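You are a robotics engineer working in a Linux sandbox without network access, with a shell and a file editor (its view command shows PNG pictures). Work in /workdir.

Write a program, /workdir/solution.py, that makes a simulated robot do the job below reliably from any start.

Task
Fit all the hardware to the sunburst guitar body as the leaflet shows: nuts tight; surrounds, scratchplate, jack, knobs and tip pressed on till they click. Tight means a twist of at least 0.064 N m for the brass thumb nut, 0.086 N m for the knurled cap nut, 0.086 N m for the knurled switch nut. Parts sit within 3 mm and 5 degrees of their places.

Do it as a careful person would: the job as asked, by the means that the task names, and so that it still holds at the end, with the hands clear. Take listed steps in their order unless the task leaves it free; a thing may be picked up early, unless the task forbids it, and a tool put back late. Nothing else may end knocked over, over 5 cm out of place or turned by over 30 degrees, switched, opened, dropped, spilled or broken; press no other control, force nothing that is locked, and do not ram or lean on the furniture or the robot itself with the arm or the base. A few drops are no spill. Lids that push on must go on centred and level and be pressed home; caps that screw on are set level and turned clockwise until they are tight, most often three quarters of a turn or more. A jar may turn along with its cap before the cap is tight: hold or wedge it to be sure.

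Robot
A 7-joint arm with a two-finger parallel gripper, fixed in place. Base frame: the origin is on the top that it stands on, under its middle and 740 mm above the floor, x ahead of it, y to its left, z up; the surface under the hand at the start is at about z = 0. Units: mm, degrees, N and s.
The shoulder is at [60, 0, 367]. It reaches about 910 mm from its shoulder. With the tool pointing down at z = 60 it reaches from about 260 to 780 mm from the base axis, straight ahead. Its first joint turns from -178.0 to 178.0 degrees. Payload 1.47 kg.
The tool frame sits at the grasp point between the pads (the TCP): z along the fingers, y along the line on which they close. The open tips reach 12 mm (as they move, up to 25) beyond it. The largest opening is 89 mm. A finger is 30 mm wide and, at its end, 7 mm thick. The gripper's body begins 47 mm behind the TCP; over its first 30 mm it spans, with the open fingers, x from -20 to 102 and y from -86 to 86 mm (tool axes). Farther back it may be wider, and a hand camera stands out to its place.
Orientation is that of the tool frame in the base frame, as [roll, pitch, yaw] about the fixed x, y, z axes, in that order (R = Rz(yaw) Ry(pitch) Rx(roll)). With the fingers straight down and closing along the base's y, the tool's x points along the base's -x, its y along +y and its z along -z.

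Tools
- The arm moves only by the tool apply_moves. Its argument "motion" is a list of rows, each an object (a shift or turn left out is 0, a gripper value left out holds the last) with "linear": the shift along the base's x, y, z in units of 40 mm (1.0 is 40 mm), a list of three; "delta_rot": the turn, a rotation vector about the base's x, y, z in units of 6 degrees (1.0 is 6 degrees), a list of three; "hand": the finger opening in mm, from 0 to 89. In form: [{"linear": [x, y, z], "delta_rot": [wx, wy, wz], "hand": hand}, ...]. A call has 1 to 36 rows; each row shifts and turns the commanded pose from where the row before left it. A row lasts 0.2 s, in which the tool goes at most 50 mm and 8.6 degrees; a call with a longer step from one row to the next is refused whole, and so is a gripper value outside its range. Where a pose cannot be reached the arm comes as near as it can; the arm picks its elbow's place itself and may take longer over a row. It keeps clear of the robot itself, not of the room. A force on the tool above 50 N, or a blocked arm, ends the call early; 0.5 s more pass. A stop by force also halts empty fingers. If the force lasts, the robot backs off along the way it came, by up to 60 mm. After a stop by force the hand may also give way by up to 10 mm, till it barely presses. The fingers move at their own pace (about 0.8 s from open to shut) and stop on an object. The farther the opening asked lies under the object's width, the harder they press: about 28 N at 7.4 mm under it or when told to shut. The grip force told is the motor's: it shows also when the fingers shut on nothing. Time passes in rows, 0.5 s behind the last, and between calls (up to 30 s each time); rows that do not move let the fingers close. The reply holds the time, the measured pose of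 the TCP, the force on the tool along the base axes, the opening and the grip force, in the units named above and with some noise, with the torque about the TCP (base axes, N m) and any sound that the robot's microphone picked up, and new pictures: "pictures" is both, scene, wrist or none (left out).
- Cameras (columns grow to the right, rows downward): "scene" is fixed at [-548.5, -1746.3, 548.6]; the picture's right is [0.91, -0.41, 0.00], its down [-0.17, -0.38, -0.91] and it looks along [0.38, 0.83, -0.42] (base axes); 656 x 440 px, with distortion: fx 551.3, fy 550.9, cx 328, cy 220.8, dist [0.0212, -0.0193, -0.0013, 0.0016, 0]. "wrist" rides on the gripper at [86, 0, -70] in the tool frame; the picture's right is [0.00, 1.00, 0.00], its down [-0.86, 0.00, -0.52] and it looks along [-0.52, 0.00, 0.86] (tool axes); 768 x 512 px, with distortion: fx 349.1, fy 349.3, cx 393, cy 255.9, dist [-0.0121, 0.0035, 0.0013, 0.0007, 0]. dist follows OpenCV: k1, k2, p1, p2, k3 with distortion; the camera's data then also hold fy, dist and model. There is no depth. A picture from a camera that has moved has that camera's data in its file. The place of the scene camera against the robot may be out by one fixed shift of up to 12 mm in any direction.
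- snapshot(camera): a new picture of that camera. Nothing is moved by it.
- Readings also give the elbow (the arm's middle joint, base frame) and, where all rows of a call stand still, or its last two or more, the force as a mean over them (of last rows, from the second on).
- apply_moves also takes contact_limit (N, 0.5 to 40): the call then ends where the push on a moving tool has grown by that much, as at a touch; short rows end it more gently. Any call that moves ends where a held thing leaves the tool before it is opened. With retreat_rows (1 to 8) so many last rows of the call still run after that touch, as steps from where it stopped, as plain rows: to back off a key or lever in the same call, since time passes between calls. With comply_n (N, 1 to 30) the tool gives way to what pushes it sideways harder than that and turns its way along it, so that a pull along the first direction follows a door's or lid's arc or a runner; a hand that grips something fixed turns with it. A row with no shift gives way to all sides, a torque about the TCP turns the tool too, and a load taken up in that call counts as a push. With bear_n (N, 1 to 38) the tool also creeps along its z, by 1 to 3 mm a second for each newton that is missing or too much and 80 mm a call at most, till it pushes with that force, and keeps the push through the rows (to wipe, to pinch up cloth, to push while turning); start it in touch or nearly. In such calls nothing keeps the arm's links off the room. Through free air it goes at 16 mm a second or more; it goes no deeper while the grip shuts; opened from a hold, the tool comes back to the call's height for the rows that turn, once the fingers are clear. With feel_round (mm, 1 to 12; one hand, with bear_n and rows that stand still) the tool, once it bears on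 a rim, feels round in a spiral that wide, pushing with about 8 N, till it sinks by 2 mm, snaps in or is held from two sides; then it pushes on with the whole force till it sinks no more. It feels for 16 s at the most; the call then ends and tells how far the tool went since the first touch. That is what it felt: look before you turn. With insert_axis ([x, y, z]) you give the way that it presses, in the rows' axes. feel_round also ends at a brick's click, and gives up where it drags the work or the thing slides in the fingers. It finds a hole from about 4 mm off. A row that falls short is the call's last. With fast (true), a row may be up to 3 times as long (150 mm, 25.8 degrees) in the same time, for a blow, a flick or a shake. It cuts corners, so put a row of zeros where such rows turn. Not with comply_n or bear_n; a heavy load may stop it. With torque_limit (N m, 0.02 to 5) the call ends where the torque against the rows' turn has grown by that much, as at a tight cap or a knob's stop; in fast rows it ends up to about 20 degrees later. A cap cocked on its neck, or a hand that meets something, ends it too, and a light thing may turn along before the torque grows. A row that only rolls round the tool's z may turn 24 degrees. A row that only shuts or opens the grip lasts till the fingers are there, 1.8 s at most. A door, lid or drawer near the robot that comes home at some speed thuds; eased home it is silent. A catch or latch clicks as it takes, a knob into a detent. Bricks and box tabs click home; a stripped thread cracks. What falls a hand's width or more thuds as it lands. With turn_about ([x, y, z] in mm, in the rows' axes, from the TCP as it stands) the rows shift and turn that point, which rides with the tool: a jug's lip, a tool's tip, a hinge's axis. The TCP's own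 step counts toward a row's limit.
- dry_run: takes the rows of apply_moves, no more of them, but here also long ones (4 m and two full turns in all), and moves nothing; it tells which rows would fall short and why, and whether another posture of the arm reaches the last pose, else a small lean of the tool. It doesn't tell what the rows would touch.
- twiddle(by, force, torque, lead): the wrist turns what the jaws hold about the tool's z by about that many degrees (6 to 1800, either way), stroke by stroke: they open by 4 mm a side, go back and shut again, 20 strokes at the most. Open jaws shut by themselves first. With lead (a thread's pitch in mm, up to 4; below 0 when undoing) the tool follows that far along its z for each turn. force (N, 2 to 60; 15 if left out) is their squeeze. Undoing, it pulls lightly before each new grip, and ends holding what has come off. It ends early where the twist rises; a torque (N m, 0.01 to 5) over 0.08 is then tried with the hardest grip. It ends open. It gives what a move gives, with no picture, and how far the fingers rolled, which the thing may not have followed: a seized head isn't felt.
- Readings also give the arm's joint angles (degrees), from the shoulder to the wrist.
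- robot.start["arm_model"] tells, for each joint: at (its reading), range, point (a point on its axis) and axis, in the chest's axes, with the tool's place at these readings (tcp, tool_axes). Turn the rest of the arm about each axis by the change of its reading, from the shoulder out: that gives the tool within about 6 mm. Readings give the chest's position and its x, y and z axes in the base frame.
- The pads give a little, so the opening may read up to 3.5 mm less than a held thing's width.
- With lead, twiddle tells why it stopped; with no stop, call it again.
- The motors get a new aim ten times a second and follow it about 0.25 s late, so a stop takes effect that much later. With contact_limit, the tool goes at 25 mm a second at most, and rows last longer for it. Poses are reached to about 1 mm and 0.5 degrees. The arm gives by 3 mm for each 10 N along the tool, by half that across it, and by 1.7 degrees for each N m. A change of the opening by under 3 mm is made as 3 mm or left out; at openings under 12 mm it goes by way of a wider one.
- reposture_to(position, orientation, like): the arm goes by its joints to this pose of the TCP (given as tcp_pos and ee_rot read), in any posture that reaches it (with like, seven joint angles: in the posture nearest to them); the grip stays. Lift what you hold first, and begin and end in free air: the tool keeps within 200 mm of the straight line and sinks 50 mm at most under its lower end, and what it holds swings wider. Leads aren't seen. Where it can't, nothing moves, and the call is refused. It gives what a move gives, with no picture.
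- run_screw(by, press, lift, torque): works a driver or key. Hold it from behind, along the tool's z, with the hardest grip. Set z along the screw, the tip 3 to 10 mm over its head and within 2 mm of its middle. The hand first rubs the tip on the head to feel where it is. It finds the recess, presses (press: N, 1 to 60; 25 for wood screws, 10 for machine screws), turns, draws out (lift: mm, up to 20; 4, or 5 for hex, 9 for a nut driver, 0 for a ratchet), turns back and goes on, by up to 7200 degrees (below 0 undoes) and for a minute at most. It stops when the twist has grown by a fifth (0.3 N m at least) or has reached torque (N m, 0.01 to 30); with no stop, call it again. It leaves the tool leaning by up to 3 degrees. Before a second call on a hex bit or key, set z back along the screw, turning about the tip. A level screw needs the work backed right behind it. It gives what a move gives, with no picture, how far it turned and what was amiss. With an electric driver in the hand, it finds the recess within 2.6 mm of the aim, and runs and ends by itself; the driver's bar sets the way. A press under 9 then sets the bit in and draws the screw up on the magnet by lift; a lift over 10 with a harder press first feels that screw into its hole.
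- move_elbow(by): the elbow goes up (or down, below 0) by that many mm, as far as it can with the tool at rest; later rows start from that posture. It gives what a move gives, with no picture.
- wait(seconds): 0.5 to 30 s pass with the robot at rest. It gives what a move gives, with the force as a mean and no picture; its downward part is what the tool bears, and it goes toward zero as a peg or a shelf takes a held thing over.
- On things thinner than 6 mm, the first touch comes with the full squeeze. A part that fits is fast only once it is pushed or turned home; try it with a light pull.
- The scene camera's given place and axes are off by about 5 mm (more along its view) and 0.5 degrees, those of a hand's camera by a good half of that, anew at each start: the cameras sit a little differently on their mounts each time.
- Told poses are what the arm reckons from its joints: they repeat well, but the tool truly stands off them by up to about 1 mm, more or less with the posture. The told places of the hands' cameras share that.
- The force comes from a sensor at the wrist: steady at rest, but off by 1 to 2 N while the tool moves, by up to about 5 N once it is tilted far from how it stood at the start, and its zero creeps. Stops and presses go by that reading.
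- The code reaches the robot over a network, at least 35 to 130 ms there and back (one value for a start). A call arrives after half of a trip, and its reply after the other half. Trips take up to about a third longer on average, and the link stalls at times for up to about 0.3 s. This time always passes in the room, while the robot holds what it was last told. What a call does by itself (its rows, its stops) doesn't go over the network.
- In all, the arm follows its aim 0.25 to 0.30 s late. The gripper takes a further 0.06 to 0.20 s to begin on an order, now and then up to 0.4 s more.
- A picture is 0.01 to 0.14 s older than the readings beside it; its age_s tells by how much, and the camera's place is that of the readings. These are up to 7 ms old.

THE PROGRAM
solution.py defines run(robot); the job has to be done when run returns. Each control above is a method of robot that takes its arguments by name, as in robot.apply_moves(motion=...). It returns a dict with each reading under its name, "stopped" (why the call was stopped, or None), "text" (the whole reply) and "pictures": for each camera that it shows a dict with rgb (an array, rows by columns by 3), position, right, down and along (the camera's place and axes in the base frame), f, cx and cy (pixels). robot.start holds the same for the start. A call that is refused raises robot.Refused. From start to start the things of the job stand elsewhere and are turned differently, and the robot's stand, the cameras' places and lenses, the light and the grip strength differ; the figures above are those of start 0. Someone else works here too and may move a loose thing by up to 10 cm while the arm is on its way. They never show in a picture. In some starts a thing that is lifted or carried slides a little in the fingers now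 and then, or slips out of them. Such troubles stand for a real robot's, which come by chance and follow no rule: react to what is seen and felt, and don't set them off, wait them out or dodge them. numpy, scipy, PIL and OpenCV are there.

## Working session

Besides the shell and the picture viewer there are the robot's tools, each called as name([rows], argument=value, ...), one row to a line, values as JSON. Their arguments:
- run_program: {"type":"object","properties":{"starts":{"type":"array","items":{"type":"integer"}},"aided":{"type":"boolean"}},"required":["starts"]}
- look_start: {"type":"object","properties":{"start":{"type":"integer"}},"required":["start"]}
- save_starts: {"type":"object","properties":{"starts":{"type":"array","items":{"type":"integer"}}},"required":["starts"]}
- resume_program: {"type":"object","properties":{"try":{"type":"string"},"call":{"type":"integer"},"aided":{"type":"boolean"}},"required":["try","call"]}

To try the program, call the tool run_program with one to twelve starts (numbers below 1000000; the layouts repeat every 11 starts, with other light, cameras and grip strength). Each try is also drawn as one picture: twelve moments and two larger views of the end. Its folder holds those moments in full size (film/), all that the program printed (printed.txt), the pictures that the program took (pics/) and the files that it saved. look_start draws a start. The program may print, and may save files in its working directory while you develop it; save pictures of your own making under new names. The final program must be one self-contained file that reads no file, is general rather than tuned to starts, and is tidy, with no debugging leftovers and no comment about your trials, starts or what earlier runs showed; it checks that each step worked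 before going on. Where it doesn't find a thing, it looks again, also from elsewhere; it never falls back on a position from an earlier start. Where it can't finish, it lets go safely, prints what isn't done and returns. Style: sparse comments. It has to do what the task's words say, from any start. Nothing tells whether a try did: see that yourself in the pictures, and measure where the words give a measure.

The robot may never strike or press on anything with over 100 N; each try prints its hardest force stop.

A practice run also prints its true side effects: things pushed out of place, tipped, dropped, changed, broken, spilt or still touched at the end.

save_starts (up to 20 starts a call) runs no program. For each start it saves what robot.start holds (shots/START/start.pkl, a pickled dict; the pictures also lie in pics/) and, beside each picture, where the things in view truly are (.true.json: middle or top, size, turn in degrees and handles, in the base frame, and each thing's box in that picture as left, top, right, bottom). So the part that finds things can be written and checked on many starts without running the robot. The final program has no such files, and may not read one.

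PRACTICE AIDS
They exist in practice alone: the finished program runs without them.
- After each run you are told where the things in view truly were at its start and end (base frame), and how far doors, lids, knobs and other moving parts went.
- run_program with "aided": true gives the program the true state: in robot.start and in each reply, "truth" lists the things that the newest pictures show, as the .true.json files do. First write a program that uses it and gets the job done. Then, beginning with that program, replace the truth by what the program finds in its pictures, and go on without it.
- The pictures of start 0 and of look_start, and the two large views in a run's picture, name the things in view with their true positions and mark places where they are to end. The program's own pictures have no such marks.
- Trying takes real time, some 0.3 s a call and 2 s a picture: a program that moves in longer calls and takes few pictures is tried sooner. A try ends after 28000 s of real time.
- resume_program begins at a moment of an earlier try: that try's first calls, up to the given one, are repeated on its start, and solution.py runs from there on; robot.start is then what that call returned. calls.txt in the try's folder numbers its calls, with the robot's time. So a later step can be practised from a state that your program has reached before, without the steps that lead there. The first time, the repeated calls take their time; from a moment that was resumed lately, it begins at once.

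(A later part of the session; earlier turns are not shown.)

```bash
cd /workdir; wc -l src/*.py; cat dev/hooks.py; cat dev/sh.sh
```

```text
   268 src/a_geom.py
   149 src/b_vision.py
   171 src/c_models.py
    70 src/d_find.py
   280 src/d_search.py
   186 src/e_arm.py
   320 src/f_bench.py
   206 src/g_scout.py
   260 src/h_grips.py
   154 src/i_hand.py
   309 src/j_job.py
  2373 total

# ---- development hooks
import pickle, time, traceback, sys, os, functools
np.set_printoptions(suppress=True, precision=1, linewidth=190)
LOG = []; TAG = ['']; JOB = [None]; CALLS = [0]
_out = open('out.txt', 'w'); _raw = open('raw.txt', 'w')
def say(*a):
    print(*a, file=_out, flush=True); print('##', *a, file=_raw, flush=True)
_look = Arm.look
def look(self):
    v = _look(self); j = JOB[0]
    pic = dict(self.reply['pictures']['wrist'])
    LOG.append(dict(tag=TAG[0], pic=pic, width=self.width, q=self.joints, p=self.pose.p, R=self.pose.R, truth=self.reply.get('truth'), mount=self.mount.copy(), time=self.reply['time'],
                    body=j and j.body and (j.body.p, j.body.R), held=j and j.held and (j.held.kind.name, j.held.pose.p, j.held.pose.R), n=j and len(j.fitted)))
    v.index = len(LOG) - 1
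    pic['rgb'] = cv2.imencode('.png', pic['rgb'])[1]
    pickle.dump(LOG[-1], _log); _log.flush(); LOG[-1]['pic'] = None
    return v
Arm.look = look
_log = open('log.pks', 'wb')
def save(): pass
class Spy:
    def __init__(s, r): s.r, s.start, s.Refused = r, r.start, r.Refused
    def __getattr__(s, n):
        f = getattr(s.r, n)
        def g(**k):
            CALLS[0] += n != 'dry_run'
            try: r = f(**k)
            except s.Refused as e: print(CALLS[0], n, 'REFUSED', e, file=_raw); raise
            m = k.get('motion', []); o = {a: b for a, b in k.items() if a not in ('motion', 'like', 'orientation', 'position')}
            d = sum((np.array(x.get('linear', [0, 0, 0])) * 40 for x in m), np.zeros(3))
            t = ' ; '.join(l for l in r['text'].split('\n') if not re.match(r'(time|tcp_pos|ee_rot|wrist_force|moment|width|grasp_force|joint angles|elbow|chest|mean force|truth|picture|New pic|joints allow)', l))
            t = t.replace('the force on the tool changed by as much as was asked', 'CONTACT'); t = re.sub('; the commanded pose [^;]*|stops so far[^;]*;?', '', t)
            if 'tcp_pos' in r:
                b = JOB[0] and JOB[0].body; p = b.local(r['tcp_pos']) if b else vec(*r['tcp_pos'])
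                print(CALLS[0], f"t{r['time']:.0f}", n[:5], len(m), d if d.any() else '', m[0].get('hand', '') if m else '', o or '', '->', p, vec(*r['ee_rot']), 'F', vec(*r['wrist_force']), 'Mz', r['moment'][2], 'w', r['width'], t[:300], np.round(r['joint angles']).astype(int), file=_raw, flush=True)
            else: print(CALLS[0], n, t[:200], file=_raw, flush=True)
            return r
        return g
def state(j):
    P = lambda p: p and (p.p, p.R)
    return dict(mount=j.arm.mount, frame=P(j.frame), body=P(j.body), tray=j.tray and P(j.tray.pose), white=j.white, n=len(j.fitted), extra={k: v for k, v in vars(j).items() if isinstance(v, (int, float))},
                loose=[(p.kind.name, P(p.pose), p.merit, p.score) for p in j.loose], time=j.arm.reply['time'])
def restore(j, s):
    j.arm.mount = s['mount']; j.settle(Pose(*s['frame']).shifted(Z * TOP)); j.body = Pose(*s['body']); j.white = s['white']; vars(j).update(s['extra'])
    j.tray = Part(None, Pose(*s['tray']), TRAY); j.fitted = SEATS[:s['n']]
    for n, p, m, sc in s['loose']:
        j.loose.append(Part(KINDS[n], Pose(*p))); j.loose[-1].merit, j.loose[-1].score = m, sc
CK = []
def checkpoint(j):
    CK.append(state(j)); pickle.dump(CK, open('ck.pkl', 'wb')); say(f'CK n={len(j.fitted)} t={CK[-1]["time"]} call={CALLS[0]} real={time.time() - T0:.0f} cpu={time.process_time():.0f}')
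def resume(j, robot):
    import glob
    for f in sorted(glob.glob('/workdir/runs/*/ck.pkl'))[::-1]:
        for s in pickle.load(open(f, 'rb')):
            if abs(s['time'] - robot.start['time']) < 0.06: restore(j, s); say('resumed', f, s['n']); return True
    raise RuntimeError('no checkpoint at %s' % robot.start['time'])
TN={'brass thumb nut':'thumb nut','knurled cap nut':'cap nut','knurled switch nut':'switch nut','black switch washer':'washer','gold volume knob':'gold knob','black tone knob':'black knob','amber switch tip':'tip','round jack cup':'jack','guitar bridge':'bridge','guitar tailpiece':'tailpiece','nickel humbucker':'nickel pickup','black humbucker':'black pickup','cream pickup surround':'surround','blue block battery':'battery','cream scratchplate':'scratchplate'}
def tr(j, kind, c):
    T = [t for t in (LOG[-1]['truth'] or []) if TN.get(t['name']) == kind.name] if LOG else []
    if not T: return ''
    t = min(T, key=lambda t: norm(vec(*t['centre']) - c))
    return f"[true-est {(vec(*t['centre']) - c) @ j.body.R} t{t.get('tilt')}]"
def spy(cls, name, after):
    f = getattr(cls, name)
    @functools.wraps(f)
    def g(j, *a, **k):
        old = TAG[0]; TAG[0] = name
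        try: r = f(j, *a, **k)
        except (Setback, GiveUp) as e:
            if not hasattr(e, 'said'): e.said = 1; say(f'  !! {name} t{j.arm.reply["time"]:.0f} v{len(LOG)-1}:', e)
            raise
        finally: TAG[0] = old
        m = after(j, r, *a, **k)
        if m: say(f'  {name}', m)
        return r
    setattr(cls, name, g)
spy(Scout, 'inspect', lambda j, r, p, *a: f'v{len(LOG)-1} {p.kind.name} ' + (f'{"" if r.kind is r.kind.upright else "ROLL%d" % r.kind.upright.toppled.index(r.kind)} {j.frame.local(r.centre)} t{r.pose.tilt:.0f} s{r.score:.2f} {tr(j, r.kind, r.centre)}' if r else 'GONE'))
spy(Scout, 'take_stock', lambda j, r, *a: f'{len(j.loose)} missing {[k.name for k in j.missing()]}')
spy(Scout, 'look_about', lambda j, r, p, h: f'v{len(LOG)-1} {j.frame.local(p)} missing {[k.name for k in j.missing()]}')
spy(Scout, 'spot_guitar', lambda j, r: f'{j.frame.local(j.body.p)} {wrap(j.body.yaw - j.frame.yaw):.1f}')
spy(Handler, 'take', lambda j, r, p, g, w: f'{p.kind.name} lean {facing(w.goal.R)[1]:.0f}>{g.lean:.0f} roll {wrap(facing(w.goal.R)[0]-azimuth(w.goal.p)):.0f} bite {g.bite:.1f} w{j.arm.width} miss {j.held.pose.p - g.tool.inv().p}')
spy(Handler, 'lay', lambda j, r, l: f'{j.frame.local(j.loose[-1].centre)} t{j.loose[-1].pose.tilt:.0f}')
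spy(Fitter, 'aim', lambda j, r, s, sp: f'v{len(LOG)-1} held {j.held.pose.p} t{(j.arm.pose @ j.held.pose).tilt:.1f} s{j.held.score:.2f} {tr(j, s.kind, j.arm.pose(j.held.centre))} body {j.frame.local(j.body.p)[:2]} {wrap(j.body.yaw - j.frame.yaw):.2f} s{j.sighted:.2f}')
spy(Fitter, 'insert', lambda j, r, s, w: f'off {(j.arm.pose.p - r.p) @ j.body.R} F{j.arm.force} clicks {j.arm.clicks}')
spy(Fitter, 'screw', lambda j, r, s, h: f'{r} off {(j.arm.pose.p - h.p) @ j.body.R}')
spy(Fitter, 'press', lambda j, r, s, *a: f'clicks {j.arm.clicks} stages {STAGES}')
STAGES = []
_touch = Arm.touch
def touch(a, g, f=4., st=2.):
    r = _touch(a, g, f, st)
    if TAG[0] != 'press': STAGES.clear()
    else: STAGES.append((round(float(f)), round(float(a.pose.p[2] - TOP - reach(a.width)), 1), a.clicks))
    return r
Arm.touch = touch
spy(Fitter, 'regrip', lambda j, r, s, w, h, z: f'{z:.1f}')
spy(Fitter, 'gap', lambda j, r, s, *a: f'v{len(LOG)-1} {r and round(r, 1)} {tr(j, s.kind, (j.body @ s.place)(s.kind.shape.centre))}')
spy(Job, 'drag', lambda j, r, d: f'{d:.0f} {r} dragged {j.dragged:.1f}')
spy(Job, 'make_room', lambda *a: '')
spy(Fitter, 'mount', lambda *a: '')
spy(Fitter, 'start_thread', lambda j, r: f'{r}')
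spy(Handler, 'leave', lambda *a: '')
def guarded(f):
    def run(robot):
        t = time.time()
        if 'arm_model' not in robot.start:
            robot.start['arm_model'] = pickle.load(open('/workdir/shots/0/start.pkl', 'rb'))['arm_model']
        try: f(Spy(robot))
        except Exception: say(traceback.format_exc()); print('CRASH', traceback.format_exc()[-200:])
        say('real time', round(time.time() - t)); save()
    return run

_fit_next = Job.fit_next
def fit_next(j):
    say('==', SEATS[len(j.fitted)].kind.name); _fit_next(j); checkpoint(j)
Job.fit_next = fit_next
_look2 = Arm.look
MAXT = [4600]; T0 = time.time()
def look2(a):
    if a.reply['time'] > MAXT[0]: raise RuntimeError('dev time limit')
    return _look2(a)
Arm.look = look2
_init = Job.__init__
def init(j, arm): _init(j, arm); JOB[0] = j
Job.__init__ = init
_work = Job.work
def work(j):
    if j.arm.robot.start['time'] > 5:
        resume(j, j.arm.robot); j.find_guitar = lambda: 0; j.take_stock = lambda *a: vars(j).pop('take_stock')
    _work(j)
Job.work = work
_stock = Scout.take_stock
def stock(j, *a):
    _stock(j, *a)
    if not CK and not j.fitted: checkpoint(j)
Scout.take_stock = stock
_print = print

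spy(Bench, 'untwist', lambda j, r: f'{j.arm.joints}')
START = int(re.search(r'start(\d+)', os.getcwd()).group(1))
spy(Fitter, 'rediscover', lambda j, r, s: r and f'{r[0]:.1f}')
spy(Fitter, 'reject', lambda j, r, *a: 'stays')
spy(Handler, 'nudge', lambda j, r, p: f'{p.kind.name} {j.nudges} at {j.frame.local(p.centre)}')
spy(Scout, 'add_missing', lambda j, r: ' '.join(f'{p.kind.name}{j.frame.local(p.centre).round()}m{p.merit:.1f}' for p in j.loose if p.kind.upright in j.fallen and p.merit != SURE))
show(){ awk -v a="$2" -v b="$3" '$0~a{f=1} f{print} f&&$0~b{exit}' runs/$1/raw.txt | sed "s/'contact_limit': /cl/; s/np.float64//; s/ apply / /; s/\[ */[/g; s/  */ /g" | cut -c1-${4:-200}; }
summ(){ for s in "${@:2}"; do echo "--- $s"; grep '!!\|GONE\|^CK\|real time\|Error' runs/$1_start$s/out.txt | cut -c1-150 | awk '/^CK/{last=$0; next} {if(last){print last; last=""} print}' | head -${N:-16}; done; }
```

```bash
cd /workdir; cat src/e_arm.py src/j_job.py
```

```text
# ---------------------------------------------------------------- the arm

def pointing(yaw, lean=0.):
    """Fingers down, the camera on the side of that heading; a lean swings the tips to that side."""
    return turn(Z, yaw) @ turn(Y, -lean) @ np.diag([1., -1, -1])


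def facing(R):
    """The heading and the lean that pointing would need to turn the tool so."""
    return heading(np.cross(Z, R[:, 1])), math.degrees(math.atan2(R[2, 0], -R[2, 2]))


def azimuth(point):
    return heading(point - SHOULDER)


def viewpoint(target, distance, yaw, slant):
    """The tool's pose from which the camera sees the target from that heading, so far off the vertical."""
    R = pointing(yaw, 31.2 - slant)
    return Pose(target - R @ (View.NOMINAL.p + View.NOMINAL.axis * distance), R)


def finger_boxes(width, shut=None):
    """Lower and upper corners of the blocks that one finger fills as it closes from width to shut."""
    shut = width if shut is None else shut
    tip, inner, outer = reach(min(max(shut, 18), width)), shut / 2, width / 2
    return vec([(-15, inner, tip - 20), (15, outer + 7, tip)], [(-15.5, inner, tip - 44), (15.5, outer + 13, tip - 16)])


def hand_boxes(width):
    return vec([(-19, 0, -50), (19, width / 2 + 23, reach(width) - 42)], [(-22, 0, -80), (102, 50, -52)],
               [(-22, 0, -80), (22, min(86, width / 2 + 50), -40)], [(-40, 0, -150), (102, 55, -77)],
               [(-46, 0, -290), (46, 46, -150)])


def box_gap(points, boxes):
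    """How far the nearest point lies outside the boxes and their mirror images; below zero, how deep inside."""
    if not len(points):
        return 99.
    q = np.array([points[:, 0], np.abs(points[:, 1]), points[:, 2]], np.float32)
    boxes = boxes.astype(np.float32)[..., None]
    out = np.maximum(boxes[:, 0] - q, q - boxes[:, 1])
    deepest = out.max(1).min()
    return float(deepest if deepest < 0 else np.sqrt((np.maximum(out, 0) ** 2).sum(1).min()))


def box_corners(boxes):
    corners = boxes[:, list(itertools.product((0, 1), repeat=3)), [0, 1, 2]].reshape(-1, 3)
    return np.vstack([corners, corners * [1, -1, 1]])


class Arm:
    def __init__(self, robot):
        self.robot, self.clicks, self.blocks, self.stalls = robot, 0, 0, 0
        self.read(robot.start)
        self.mount = np.zeros(6)
        model, chest = robot.start['arm_model'], vec(*robot.start['chest position'])
        self.home, self.limits = np.array(model['at']), np.array(model['range'])
        self.pivots, self.axes = model['point'] + chest, unit(np.array(model['axis']))
        self.home_pose = Pose(model['tcp'] + chest, np.array(model['tool_axes']).T)

    def read(self, reply):
        self.reply = reply
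        self.pose = Pose(reply['tcp_pos'], Rotation.from_euler('xyz', reply['ee_rot'], degrees=True).as_matrix())
        self.joints, self.width = np.array(reply['joint angles']), reply['width']
        self.force = np.array(reply.get('mean force', reply['wrist_force']))
        self.clicks += bool(re.search('heard:.*(snap|click)', reply.get('text', '')))
        self.blocks += 'blocked' in (reply.get('stopped') or '')
        self.stalls += bool(reply.get('stopped'))
        return reply

    def forward(self, joints):
        """The tool's pose, the joints' pivots and axes, and how the tool moves with each joint."""
        moved, pivots, axes = Pose(), [], []
        for pivot, axis, change in zip(self.pivots, self.axes, joints - self.home):
            pivots.append(moved(pivot))
            axes.append(moved.R @ axis)
            R = from_rotvec(axis * change)
            moved = moved @ Pose(pivot - R @ pivot, R)
        pose, pivots, axes = moved @ self.home_pose, np.array(pivots), np.array(axes)
        return pose, pivots, axes, np.vstack([np.cross(axes, pose.p - pivots).T / 200, axes.T])

    def solve(self, pose, joints, elbow=None):
        """Joint angles near these for the pose, or None. Elbow is a direction, and how far along it the elbow should lie."""
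        for count in range(0 if elbow else 8, 36):
            at, pivots, axes, slope = self.forward(joints)
            error = np.r_[(pose.p - at.p) / 200, cv2.Rodrigues(pose.R @ at.R.T)[0].ravel()]
            if count < 8:
                error = np.r_[error, (elbow[1] - (pivots[3] - SHOULDER) @ elbow[0]) / 200]
                slope = np.vstack([slope, np.cross(axes, pivots[3] - pivots) @ elbow[0] / 200 * (np.arange(7) < 3)])
            elif np.abs(error).max() < 2e-3:
                return joints
            step = slope.T @ np.linalg.solve(slope @ slope.T + 1e-3 * np.eye(len(error)), error)
            joints = np.clip(joints + np.degrees(step) / max(1, np.abs(step).max() / 0.4), *(self.limits + [4, -4]).T)
        return None

    def posture(self, pose, swing=0.):
        """Joint angles for the pose with the elbow up and so far to the right, and the forearm little twisted; or None."""
        side, bend = azimuth(pose.p - 200 * pose.axis), np.clip(swing / 2, -60, 60)
        roll, found = np.clip(wrap(side - facing(pose.R)[0] + bend / 2), -170, 170), []
        for wrist in (55, -30):
            joints = self.solve(pose, vec(side - bend, 15 + abs(swing) / 10, bend, 120, -bend, wrist, roll), (turn(Z, side - 90) @ X, swing))
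            if joints is not None and abs(joints[4]) < 125 and abs(joints[2]) < 50 + 0.7 * abs(swing):
                found.append(joints)
            if found and abs(found[-1][4]) < 80:
                break
        return min(found, key=lambda joints: abs(joints[4]), default=None)

    def links(self, joints):
        """The tool's pose and points along the middle of the arm."""
        pose, pivots, axes, _ = self.forward(joints)
        knots = vec(pivots[1], pivots[2], pivots[3], pivots[4] - 342 * axes[4], pivots[4], pivots[6] - 97 * axes[6])
        return pose, np.vstack([np.linspace(a, b, 2 + int(norm(b - a) / 40))[1:] for a, b in zip(knots, knots[1:])])

    @staticmethod
    def rows(start, poses, stride=45., swivel=8.4):
        rows = []
        for pose in poses:
            shift, spin = pose.p - start.p, rotvec(pose.R @ start.R.T)
            count = max(1, math.ceil(norm(shift) / stride), math.ceil(norm(spin) / swivel))
            rows += [{'linear': (shift / count / 40).tolist(), 'delta_rot': (spin / count / 6).tolist()}
                     for _ in range(count)]
            start = pose
        return rows

    def move(self, *poses, stride=45., **options):
        """Goes through the poses in straight lines; tells whether it got to the last."""
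        rows = self.rows(self.pose, poses, stride)
        for i in range(0, len(rows), 36):
            if self.read(self.robot.apply_moves(motion=rows[i:i + 36], **options))['stopped']:
                return False
        return norm(poses[-1].p - self.pose.p) + 2 * norm(rotvec(poses[-1].R @ self.pose.R.T)) < 8

    def rise(self, height):
        return self.move(self.pose.shifted(Z * height), stride=20)

    def lift(self, z, force=15.):
        """Goes straight up to that height, or till it meets something."""
        self.touch(self.pose.shifted(Z * max(z - self.pose.p[2], 0)), force, 5)

    def haul(self, step):
        """Shifts the tool against a load, under which it lags behind its aim, and ends relaxed."""
        start, sent, way = self.pose.p, 0., unit(step)
        for _ in range(6):
            rest = min((start + step - self.pose.p) @ way, norm(step) + 25 - sent)
            if rest > 2:
                self.move(self.pose.shifted(way * rest), stride=5, contact_limit=36)
                sent = (self.pose.p - start) @ way if self.reply['stopped'] else sent + rest
                if norm(self.force) > 26:
                    return
        self.move(self.pose.shifted(self.pose.p - start - way * sent), stride=6)

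    def hand(self, opening):
        self.read(self.robot.apply_moves(motion=[{'hand': float(np.clip(opening, 0, 89))}]))

    def touch(self, goal, force=4., stride=2.):
        """Goes slowly to the goal, or till it meets something."""
        return self.move(goal, stride=stride, contact_limit=force)

    def feel(self):
        """Feels round under the tool for a way further down."""
        self.read(self.robot.apply_moves(motion=[{}] * 3, bear_n=8, feel_round=4, insert_axis=[0, 0, -1]))

    def grind(self, force, *angles):
        """Turns the tool to each of these angles in turn while it bears down with that force."""
        self.move(*[Pose(self.pose.p, turn(Z, a) @ self.pose.R) for a in angles], bear_n=force)

    def twist(self, degrees, pitch, torque):
        """Turns a nut clockwise; tells whether it came tight."""
        return 'twist' in (self.read(self.robot.twiddle(by=degrees, force=15, lead=pitch, torque=torque))['stopped'] or '')

    def jump(self, joints, pose):
        """Goes by the joints to a pose that these angles reach."""
        try:
            reply = self.robot.reposture_to(position=pose.p.tolist(), like=joints.tolist(),
                                            orientation=Rotation.from_matrix(pose.R).as_euler('xyz', degrees=True).tolist())
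        except self.robot.Refused:
            return False
        return not self.read(reply)['stopped']

    def look(self):
        """A picture with the arm at rest."""
        picture = self.read(self.robot.apply_moves(motion=[{}], pictures='wrist'))['pictures']['wrist']
        return View(picture, self.width, self.mount)


# ---------------------------------------------------------------- fitting a part

class Fitter(Handler):
    tried, clicks = None, 0

    def aim(self, seat, spin):
        """Looks at the seat and the held part; gives the tool's pose with the part on its seat."""
        view = self.arm.look()
        self.check_grip()
        if not self.see_held(view):
            raise Setback(f'the {seat.kind.name} has turned in the fingers')
        self.sight(view, seat.place.p, [(self.held.shape, self.arm.pose @ self.held.pose)])
        return self.body @ seat.place @ spin @ self.held.pose.inv()

    def insert(self, seat, way):
        """Lowers the held part till its seat has taken it; gives the tool's pose with the part right home."""
        arm, blocks = self.arm, self.arm.blocks
        self.go(way)
        self.tried, self.clicks = seat, arm.clicks
        spin = ((self.body @ seat.place).inv() @ way.goal @ self.held.pose).yaw
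        spin = flat(0, 0, 0, round(spin / (seat.kind.period or 1)) * (seat.kind.period or 1))
        for attempt in range(3):
            arm.touch(self.aim(seat, spin).shifted(Z * (seat.entry + 16)), 8, 5)
            home = self.aim(seat, spin)
            if arm.touch(home.shifted(Z * (seat.entry + 5)), 6, 4):
                arm.touch(home.shifted(Z * (seat.drop or -1.5)))
            self.check_grip()
            loose = not (seat.thread or seat.spots or attempt == 2)
            if arm.blocks == blocks and seat.entry + 4 > arm.pose.p[2] - home.p[2] > max(seat.drop + 2.5, 0 if loose else seat.entry - 6):
                arm.feel()
                self.check_grip()
            height = arm.pose.p[2] - home.p[2]
            if height < (seat.drop + 3 if loose else max(seat.entry - 4.5, 0.6 * seat.entry)):
                return home
            if seat.thread and arm.blocks == blocks and height < seat.entry + 4 and self.start_thread():
                return home
            self.leave(way)
            if arm.blocks > blocks:
                raise OutOfReach(f'the arm is blocked at the place of the {seat.kind.name}')
        raise Setback(f'the {seat.kind.name} does not go onto its seat')

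    def start_thread(self):
        """Turns the held nut a little under a light push; tells whether it then stands a light pull."""
        self.arm.grind(4, -45)
        return not self.arm.touch(self.arm.pose.shifted(Z * 5), 3)

    def screw(self, seat, home):
        """Turns the nut in strokes about the yaw of the tool's home pose, till two in a row find it tight."""
        arm, (pitch, torque), width, tight = self.arm, seat.thread, seat.kind.band.width, 0
        low, yaw = vec(*home.p[:2], TOP + seat.place.p[2] + seat.kind.tips[0] + reach(width)), facing(home.R)[0]
        for _ in range(round((seat.drop / pitch + 5) * 180 / seat.sweep)):
            tight = (tight + 1) * arm.twist(max(wrap(facing(arm.pose.R)[0] - yaw) + seat.sweep, 20), pitch, torque)
            if tight == 2 or arm.width < width + 2:
                break
            miss = low - arm.pose.p
            arm.move(Pose(arm.pose.p + miss * (np.abs(miss) > (1.5, 1.5, 0.8)), pointing(yaw + seat.sweep)))
        return tight == 2

    def reject(self, seat, way):
        """A nut that turns without end and comes off at a light pull is the wrong way up. It is laid aside as such."""
        arm, kind = self.arm, seat.kind
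        arm.hand(kind.band.width - 8)
        nut = arm.pose.inv() @ Pose((*arm.pose.p[:2], TOP + seat.place.p[2] + kind.shape.high[2]), turn(Y, 180))
        if abs(arm.width - kind.band.width) < 3.5 and arm.touch(arm.pose.shifted(Z * 8), 3):
            self.held, self.tried, self.lost = Part(kind, nut), None, None
            self.fallen.append(kind)
            self.leave(way)
            self.lay(0)
            raise Setback(f'the {kind.name} does not take the thread')

    def press(self, seat, spot, insist):
        """Presses on the part with the fingertips, harder by stages. The full force waits till it has little way to go."""
        arm, clicks = self.arm, self.arm.clicks
        way = self.way_to_press(self.body(spot), seat.opening)
        if way:
            arm.hand(seat.opening)
            self.go(way)
            if self.descend(way, way.goal.shifted(Z * seat.drop), beyond=seat.drop + 3) > -2.3:
                for force in (16, 27, 38):
                    if arm.clicks == clicks and (force < 30 or insist or arm.pose.p[2] < way.goal.p[2] + 3):
                        arm.touch(arm.pose.shifted(-Z * (6 + force / 2.5)), force - np.clip(arm.force[2], 0, 10), 0.8)
            self.leave(way)

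    def regrip(self, seat, way, home, height):
        """Brings the fingers back round a part that sits that high on its seat."""
        self.arm.hand(way.opening)
        self.go(way)
        self.descend(way, home.shifted(Z * max(height, seat.drop * (not seat.thread))))

    def look_at_seat(self, seat):
        self.arm.hand(89)
        return self.look_round(self.body(seat.place.p), 165, (-60, 0, 60), 40) or [self.arm.look()]

    def gap(self, seat, doubtful=False):
        """How far above its place the part is seen to sit; None if it isn't seen there. In doubt its colours count too."""
        views = self.look_at_seat(seat) if doubtful else [self.arm.look()]
        self.sight(views[0], seat.place.p, [(seat.kind.shape, self.body @ seat.place)])
        shape, others = Group([(seat.kind.shape, seat.place)]), [(shape, self.body @ pose) for shape, pose in self.mounted()]
        while True:
            found = [fit(shape, self.body.shifted(Z * z), views, (4, 3, 2), np.eye(6)[[2]], others) for z in np.arange(-2, seat.entry + 2, 2.)]
            pose, score = max(found, key=lambda fitted: fitted[1])
            if doubtful:
                score -= min(off_colour(Part(seat.kind, pose @ seat.place), views, self.white), 0.15) + 0.1 * (pose.p[2] < TOP - 4)
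            if views[1:] or (score > 0.25 and pose.p[2] < TOP + 2):
                return pose.p[2] - TOP if score > 0.2 else None
            views += self.look_at_seat(seat)

    def way_to_bare_seat(self, seat, body):
        """The way to the seat with any plain grip."""
        kind, band = seat.kind, seat.kind.band
        middle = band.line[0] * [1, 1, 0] + Z * (kind.tips[1] + reach(band.width))
        tools = (Pose(middle + turn(Z, side) @ X * slide, pointing(side))
                 for side in band.sides[:2 if kind.period == 360 else 1] for slide in dict.fromkeys((0, band.slide, -band.slide)))
        return next(filter(None, (self.way_to_seat(seat, tool, body) for tool in tools)), None)

    def rediscover(self, seat):
        """After a setback the part may sit on its seat already. Gives its height there and the way to it, or None."""
        tried, self.tried = self.tried, None
        near = [part for part in self.loose if part.kind is seat.kind and norm((part.centre - self.body(seat.place.p))[:2]) < 8]
        if tried is seat and (near or seat.kind in self.missing()):
            height, way = self.gap(seat, True), self.way_to_bare_seat(seat, self.body)
            if way and height is not None and (height < 2.5 or seat.thread or seat.spots):
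                self.loose = [part for part in self.loose if part not in near]
                return height, way
        return None

    def mount(self, seat):
        arm, found = self.arm, self.rediscover(seat)
        if found:
            height, way = found
            home, attempts = way.goal.shifted(-Z * seat.drop), range(1, 5)
        else:
            height, way, attempts = 0., self.fetch(seat), range(4)
            home = self.insert(seat, way)
        self.held, self.lost, clicks = None, self.body(seat.place.p), self.clicks
        for attempt in attempts:
            if attempt and seat.sweep:
                self.regrip(seat, way, home, height)
            tight = seat.thread and self.screw(seat, home)
            if seat.thread and seat.kind.two_faced and not tight:
                self.reject(seat, way)
            if seat.sweep and seat.spots and arm.clicks == clicks and (attempt or arm.pose.p[2] > home.p[2] + seat.drop + 2):
                arm.hand(0)
                arm.grind(13, seat.sweep, -seat.sweep, seat.sweep, 0)
            if seat.sweep or not attempt:
                arm.hand(way.opening)
                self.leave(way)
            if seat.spots and (arm.clicks == clicks or height > 2.5):
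                self.press(seat, seat.spots[attempt % len(seat.spots)], attempt > 1)
            fast, height = tight or arm.clicks > clicks, self.gap(seat)
            if height is None and not fast:
                break
            if (height is None or height < 2.5) and (fast or not (seat.thread or seat.clicks)):
                self.lost = None
                return self.fitted.append(seat)
            if attempt == 4 and seat.clicks and height < 1.5:
                print(f'The {seat.kind.name} is seen to be home, but no click was heard.')
                self.lost = None
                return self.fitted.append(seat)
            if not (seat.thread or seat.spots):
                break
        raise Setback(f'the {seat.kind.name} is not home and fast')


# ---------------------------------------------------------------- the job

class Job(Fitter):
    def __init__(self, arm):
        super().__init__(arm)
        self.dragged, self.barred = 0., []

    def reachable(self, seat, body):
        """Whether the part could be fitted with the guitar lying so. What is pressed has to be over the mat."""
        body = body.shifted(3 * unit((SHOULDER - body(seat.place.p)) * [1, 1, 0]))
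        for point in map(body, seat.spots[:1]):
            if self.frame.local(point)[0] < MAT[:, 0].min() + 10 or not self.way_to_press(point, seat.opening, body):
                return False
        return bool(self.way_to_bare_seat(seat, body))

    def make_room(self, seat):
        """Slides the guitar along its length where the robot is in its own way at this seat, if possible once for the next few."""
        @functools.cache
        def serves(seat, target):
            return (all(seat is not other or abs(target - there) > 15 for other, there in self.barred)
                    and self.reachable(seat, self.body.shifted(self.body.R @ X * (target - self.dragged))))

        if serves(seat, self.dragged):
            return
        targets = [target for target in sorted(range(-200, 71, 10), key=abs) if abs(target - self.dragged) > 6]
        for count, target in itertools.product((5 if seat.kind.shape is KNOB else 3, 2, 1), targets):
            seats = SEATS[len(self.fitted):][:count]
            if (all(serves(seat, target - spare * np.sign(target)) for seat in seats for spare in (0, 30 if seat.thread else 10))
                    and self.drag(target - self.dragged)):
                return
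        if not self.reachable(seat, self.body):
            raise Setback(f'the place of the {seat.kind.name} is out of reach')

    def drag(self, distance):
        """Slides the guitar by the tailpiece or, till that is on, by a cavity; tells whether there was a way to do so."""
        arm, step = self.arm, self.body.R @ X * distance
        skin = self.body(np.vstack([BODY_SKIN[::3]] + [pose(shape.skin[::3]) for shape, pose in self.mounted()]))
        swept = cKDTree(np.vstack([skin + step * share for share in np.linspace(0, 1, 2 + int(abs(distance) / 12))]))
        if swept.query(np.vstack([self.fixed] + [thing.skin for thing in self.things() if not thing.kind]))[0].min() < 3:
            return False
        bare = all(seat.kind.shape is not TAILPIECE for seat in self.fitted)
        grasp, opening, lean, play = (vec(0, 0, -8), 20, 18, 2.5) if bare else (vec(-90, 0, 5.5), 30, 0, 0)
        handle, moved, ahead = self.body(grasp), self.body.shifted(step), unit(step)
        for yaw in sorted(self.body.yaw + vec(90, -90), key=lambda yaw: abs(wrap(yaw - azimuth(handle)))):
            R = pointing(yaw, -lean if abs(wrap(yaw - azimuth(handle))) < 90 else lean)
            start = Pose(handle - R @ Z * reach(18), R)
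            end = start.shifted(step)
            way = self.way_down(start, opening, self.cloud(start.p, 330))
            back = self.way_down(end, opening, self.cloud(end.p, 330, body=moved))
            if way and back and all(self.hand_gap(start.shifted(step * share / 8), opening, self.fixed, 0) > 4 for share in range(8)):
                way.joints = self.stance(*way.poses, end, back.top)
                if way.joints is not None:
                    break
        else:
            return False
        self.sought = None
        for _ in range(5):
            blocking = [part for part in self.loose if swept.query(part.skin)[0].min() < 12]
            if blocking:
                self.shift(*blocking)
        arm.hand(opening)
        self.go(way)
        self.sight(arm.look(), grasp)
        before = self.body
        start = start.shifted(before(grasp) - handle)
        if self.descend(way, start) < 3:
            if bare:
                arm.haul(step + ahead * play)
                arm.move(arm.pose.shifted(-ahead * play))
            else:
                arm.hand(0)
                if 14 < arm.width < 21:
                    arm.haul(step)
                arm.hand(opening)
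        self.body = before.shifted(ahead * ((arm.pose.p - start.p) @ ahead))
        arm.lift(max(way.top.p[2], back.top.p[2]))
        self.spot_guitar()
        gone = before.local(self.body.p)[0]
        self.dragged += gone
        if abs(gone - distance) > 10:
            raise Setback('the guitar did not slide')
        return True

    def recover(self):
        """Frees the hand after a setback, and looks for the guitar and for what may have been lost."""
        if self.held:
            self.lay(np.clip(facing(self.held.pose.inv().R)[1], *LEANS))
        self.spot_guitar()
        if self.lost is not None:
            point, self.lost = self.lost * [1, 1, 0], None
            self.look_about(point, 130)

    def persist(self, step):
        """Tries a step till it works."""
        reason, self.dead_ends = None, []
        for _ in range(10):
            try:
                if reason:
                    self.recover()
                return step()
            except (Setback, self.arm.robot.Refused) as setback:
                reason = setback
        raise GiveUp(reason)

    def fit_next(self):
        seat = SEATS[len(self.fitted)]
        self.make_room(seat)
        try:
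            self.mount(seat)
        except OutOfReach:
            self.barred.append((seat, self.dragged))
            raise

    def slide_back(self):
        if abs(self.dragged) > 25 and not self.drag(-self.dragged):
            raise GiveUp('there is no way to slide the guitar back')

    def work(self):
        self.find_guitar()
        self.take_stock()
        while len(self.fitted) < len(SEATS):
            self.persist(self.fit_next)

    def let_go(self):
        """Lays down what is still held: on a free place or, failing that, right below the hand."""
        if self.held:
            with contextlib.suppress(GiveUp):
                self.persist(self.recover)
        if self.held:
            self.arm.touch(self.arm.pose.shifted(-Z * self.arm.pose.p[2]), 3)
            self.arm.hand(self.arm.width + 18)
            self.held = None


def run(robot):
    job = Job(Arm(robot))
    for stage in (job.work, job.let_go, lambda: job.persist(job.slide_back), lambda: job.arm.lift(260)):
        try:
            stage()
        except (GiveUp, Setback, robot.Refused) as reason:
            print(f'Stopped: {reason}.')
    undone = [seat.kind.name for seat in SEATS[len(job.fitted):]]
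    print('Not fitted: ' + ', '.join(undone) + '.' if undone else 'All the hardware is fitted.')
```

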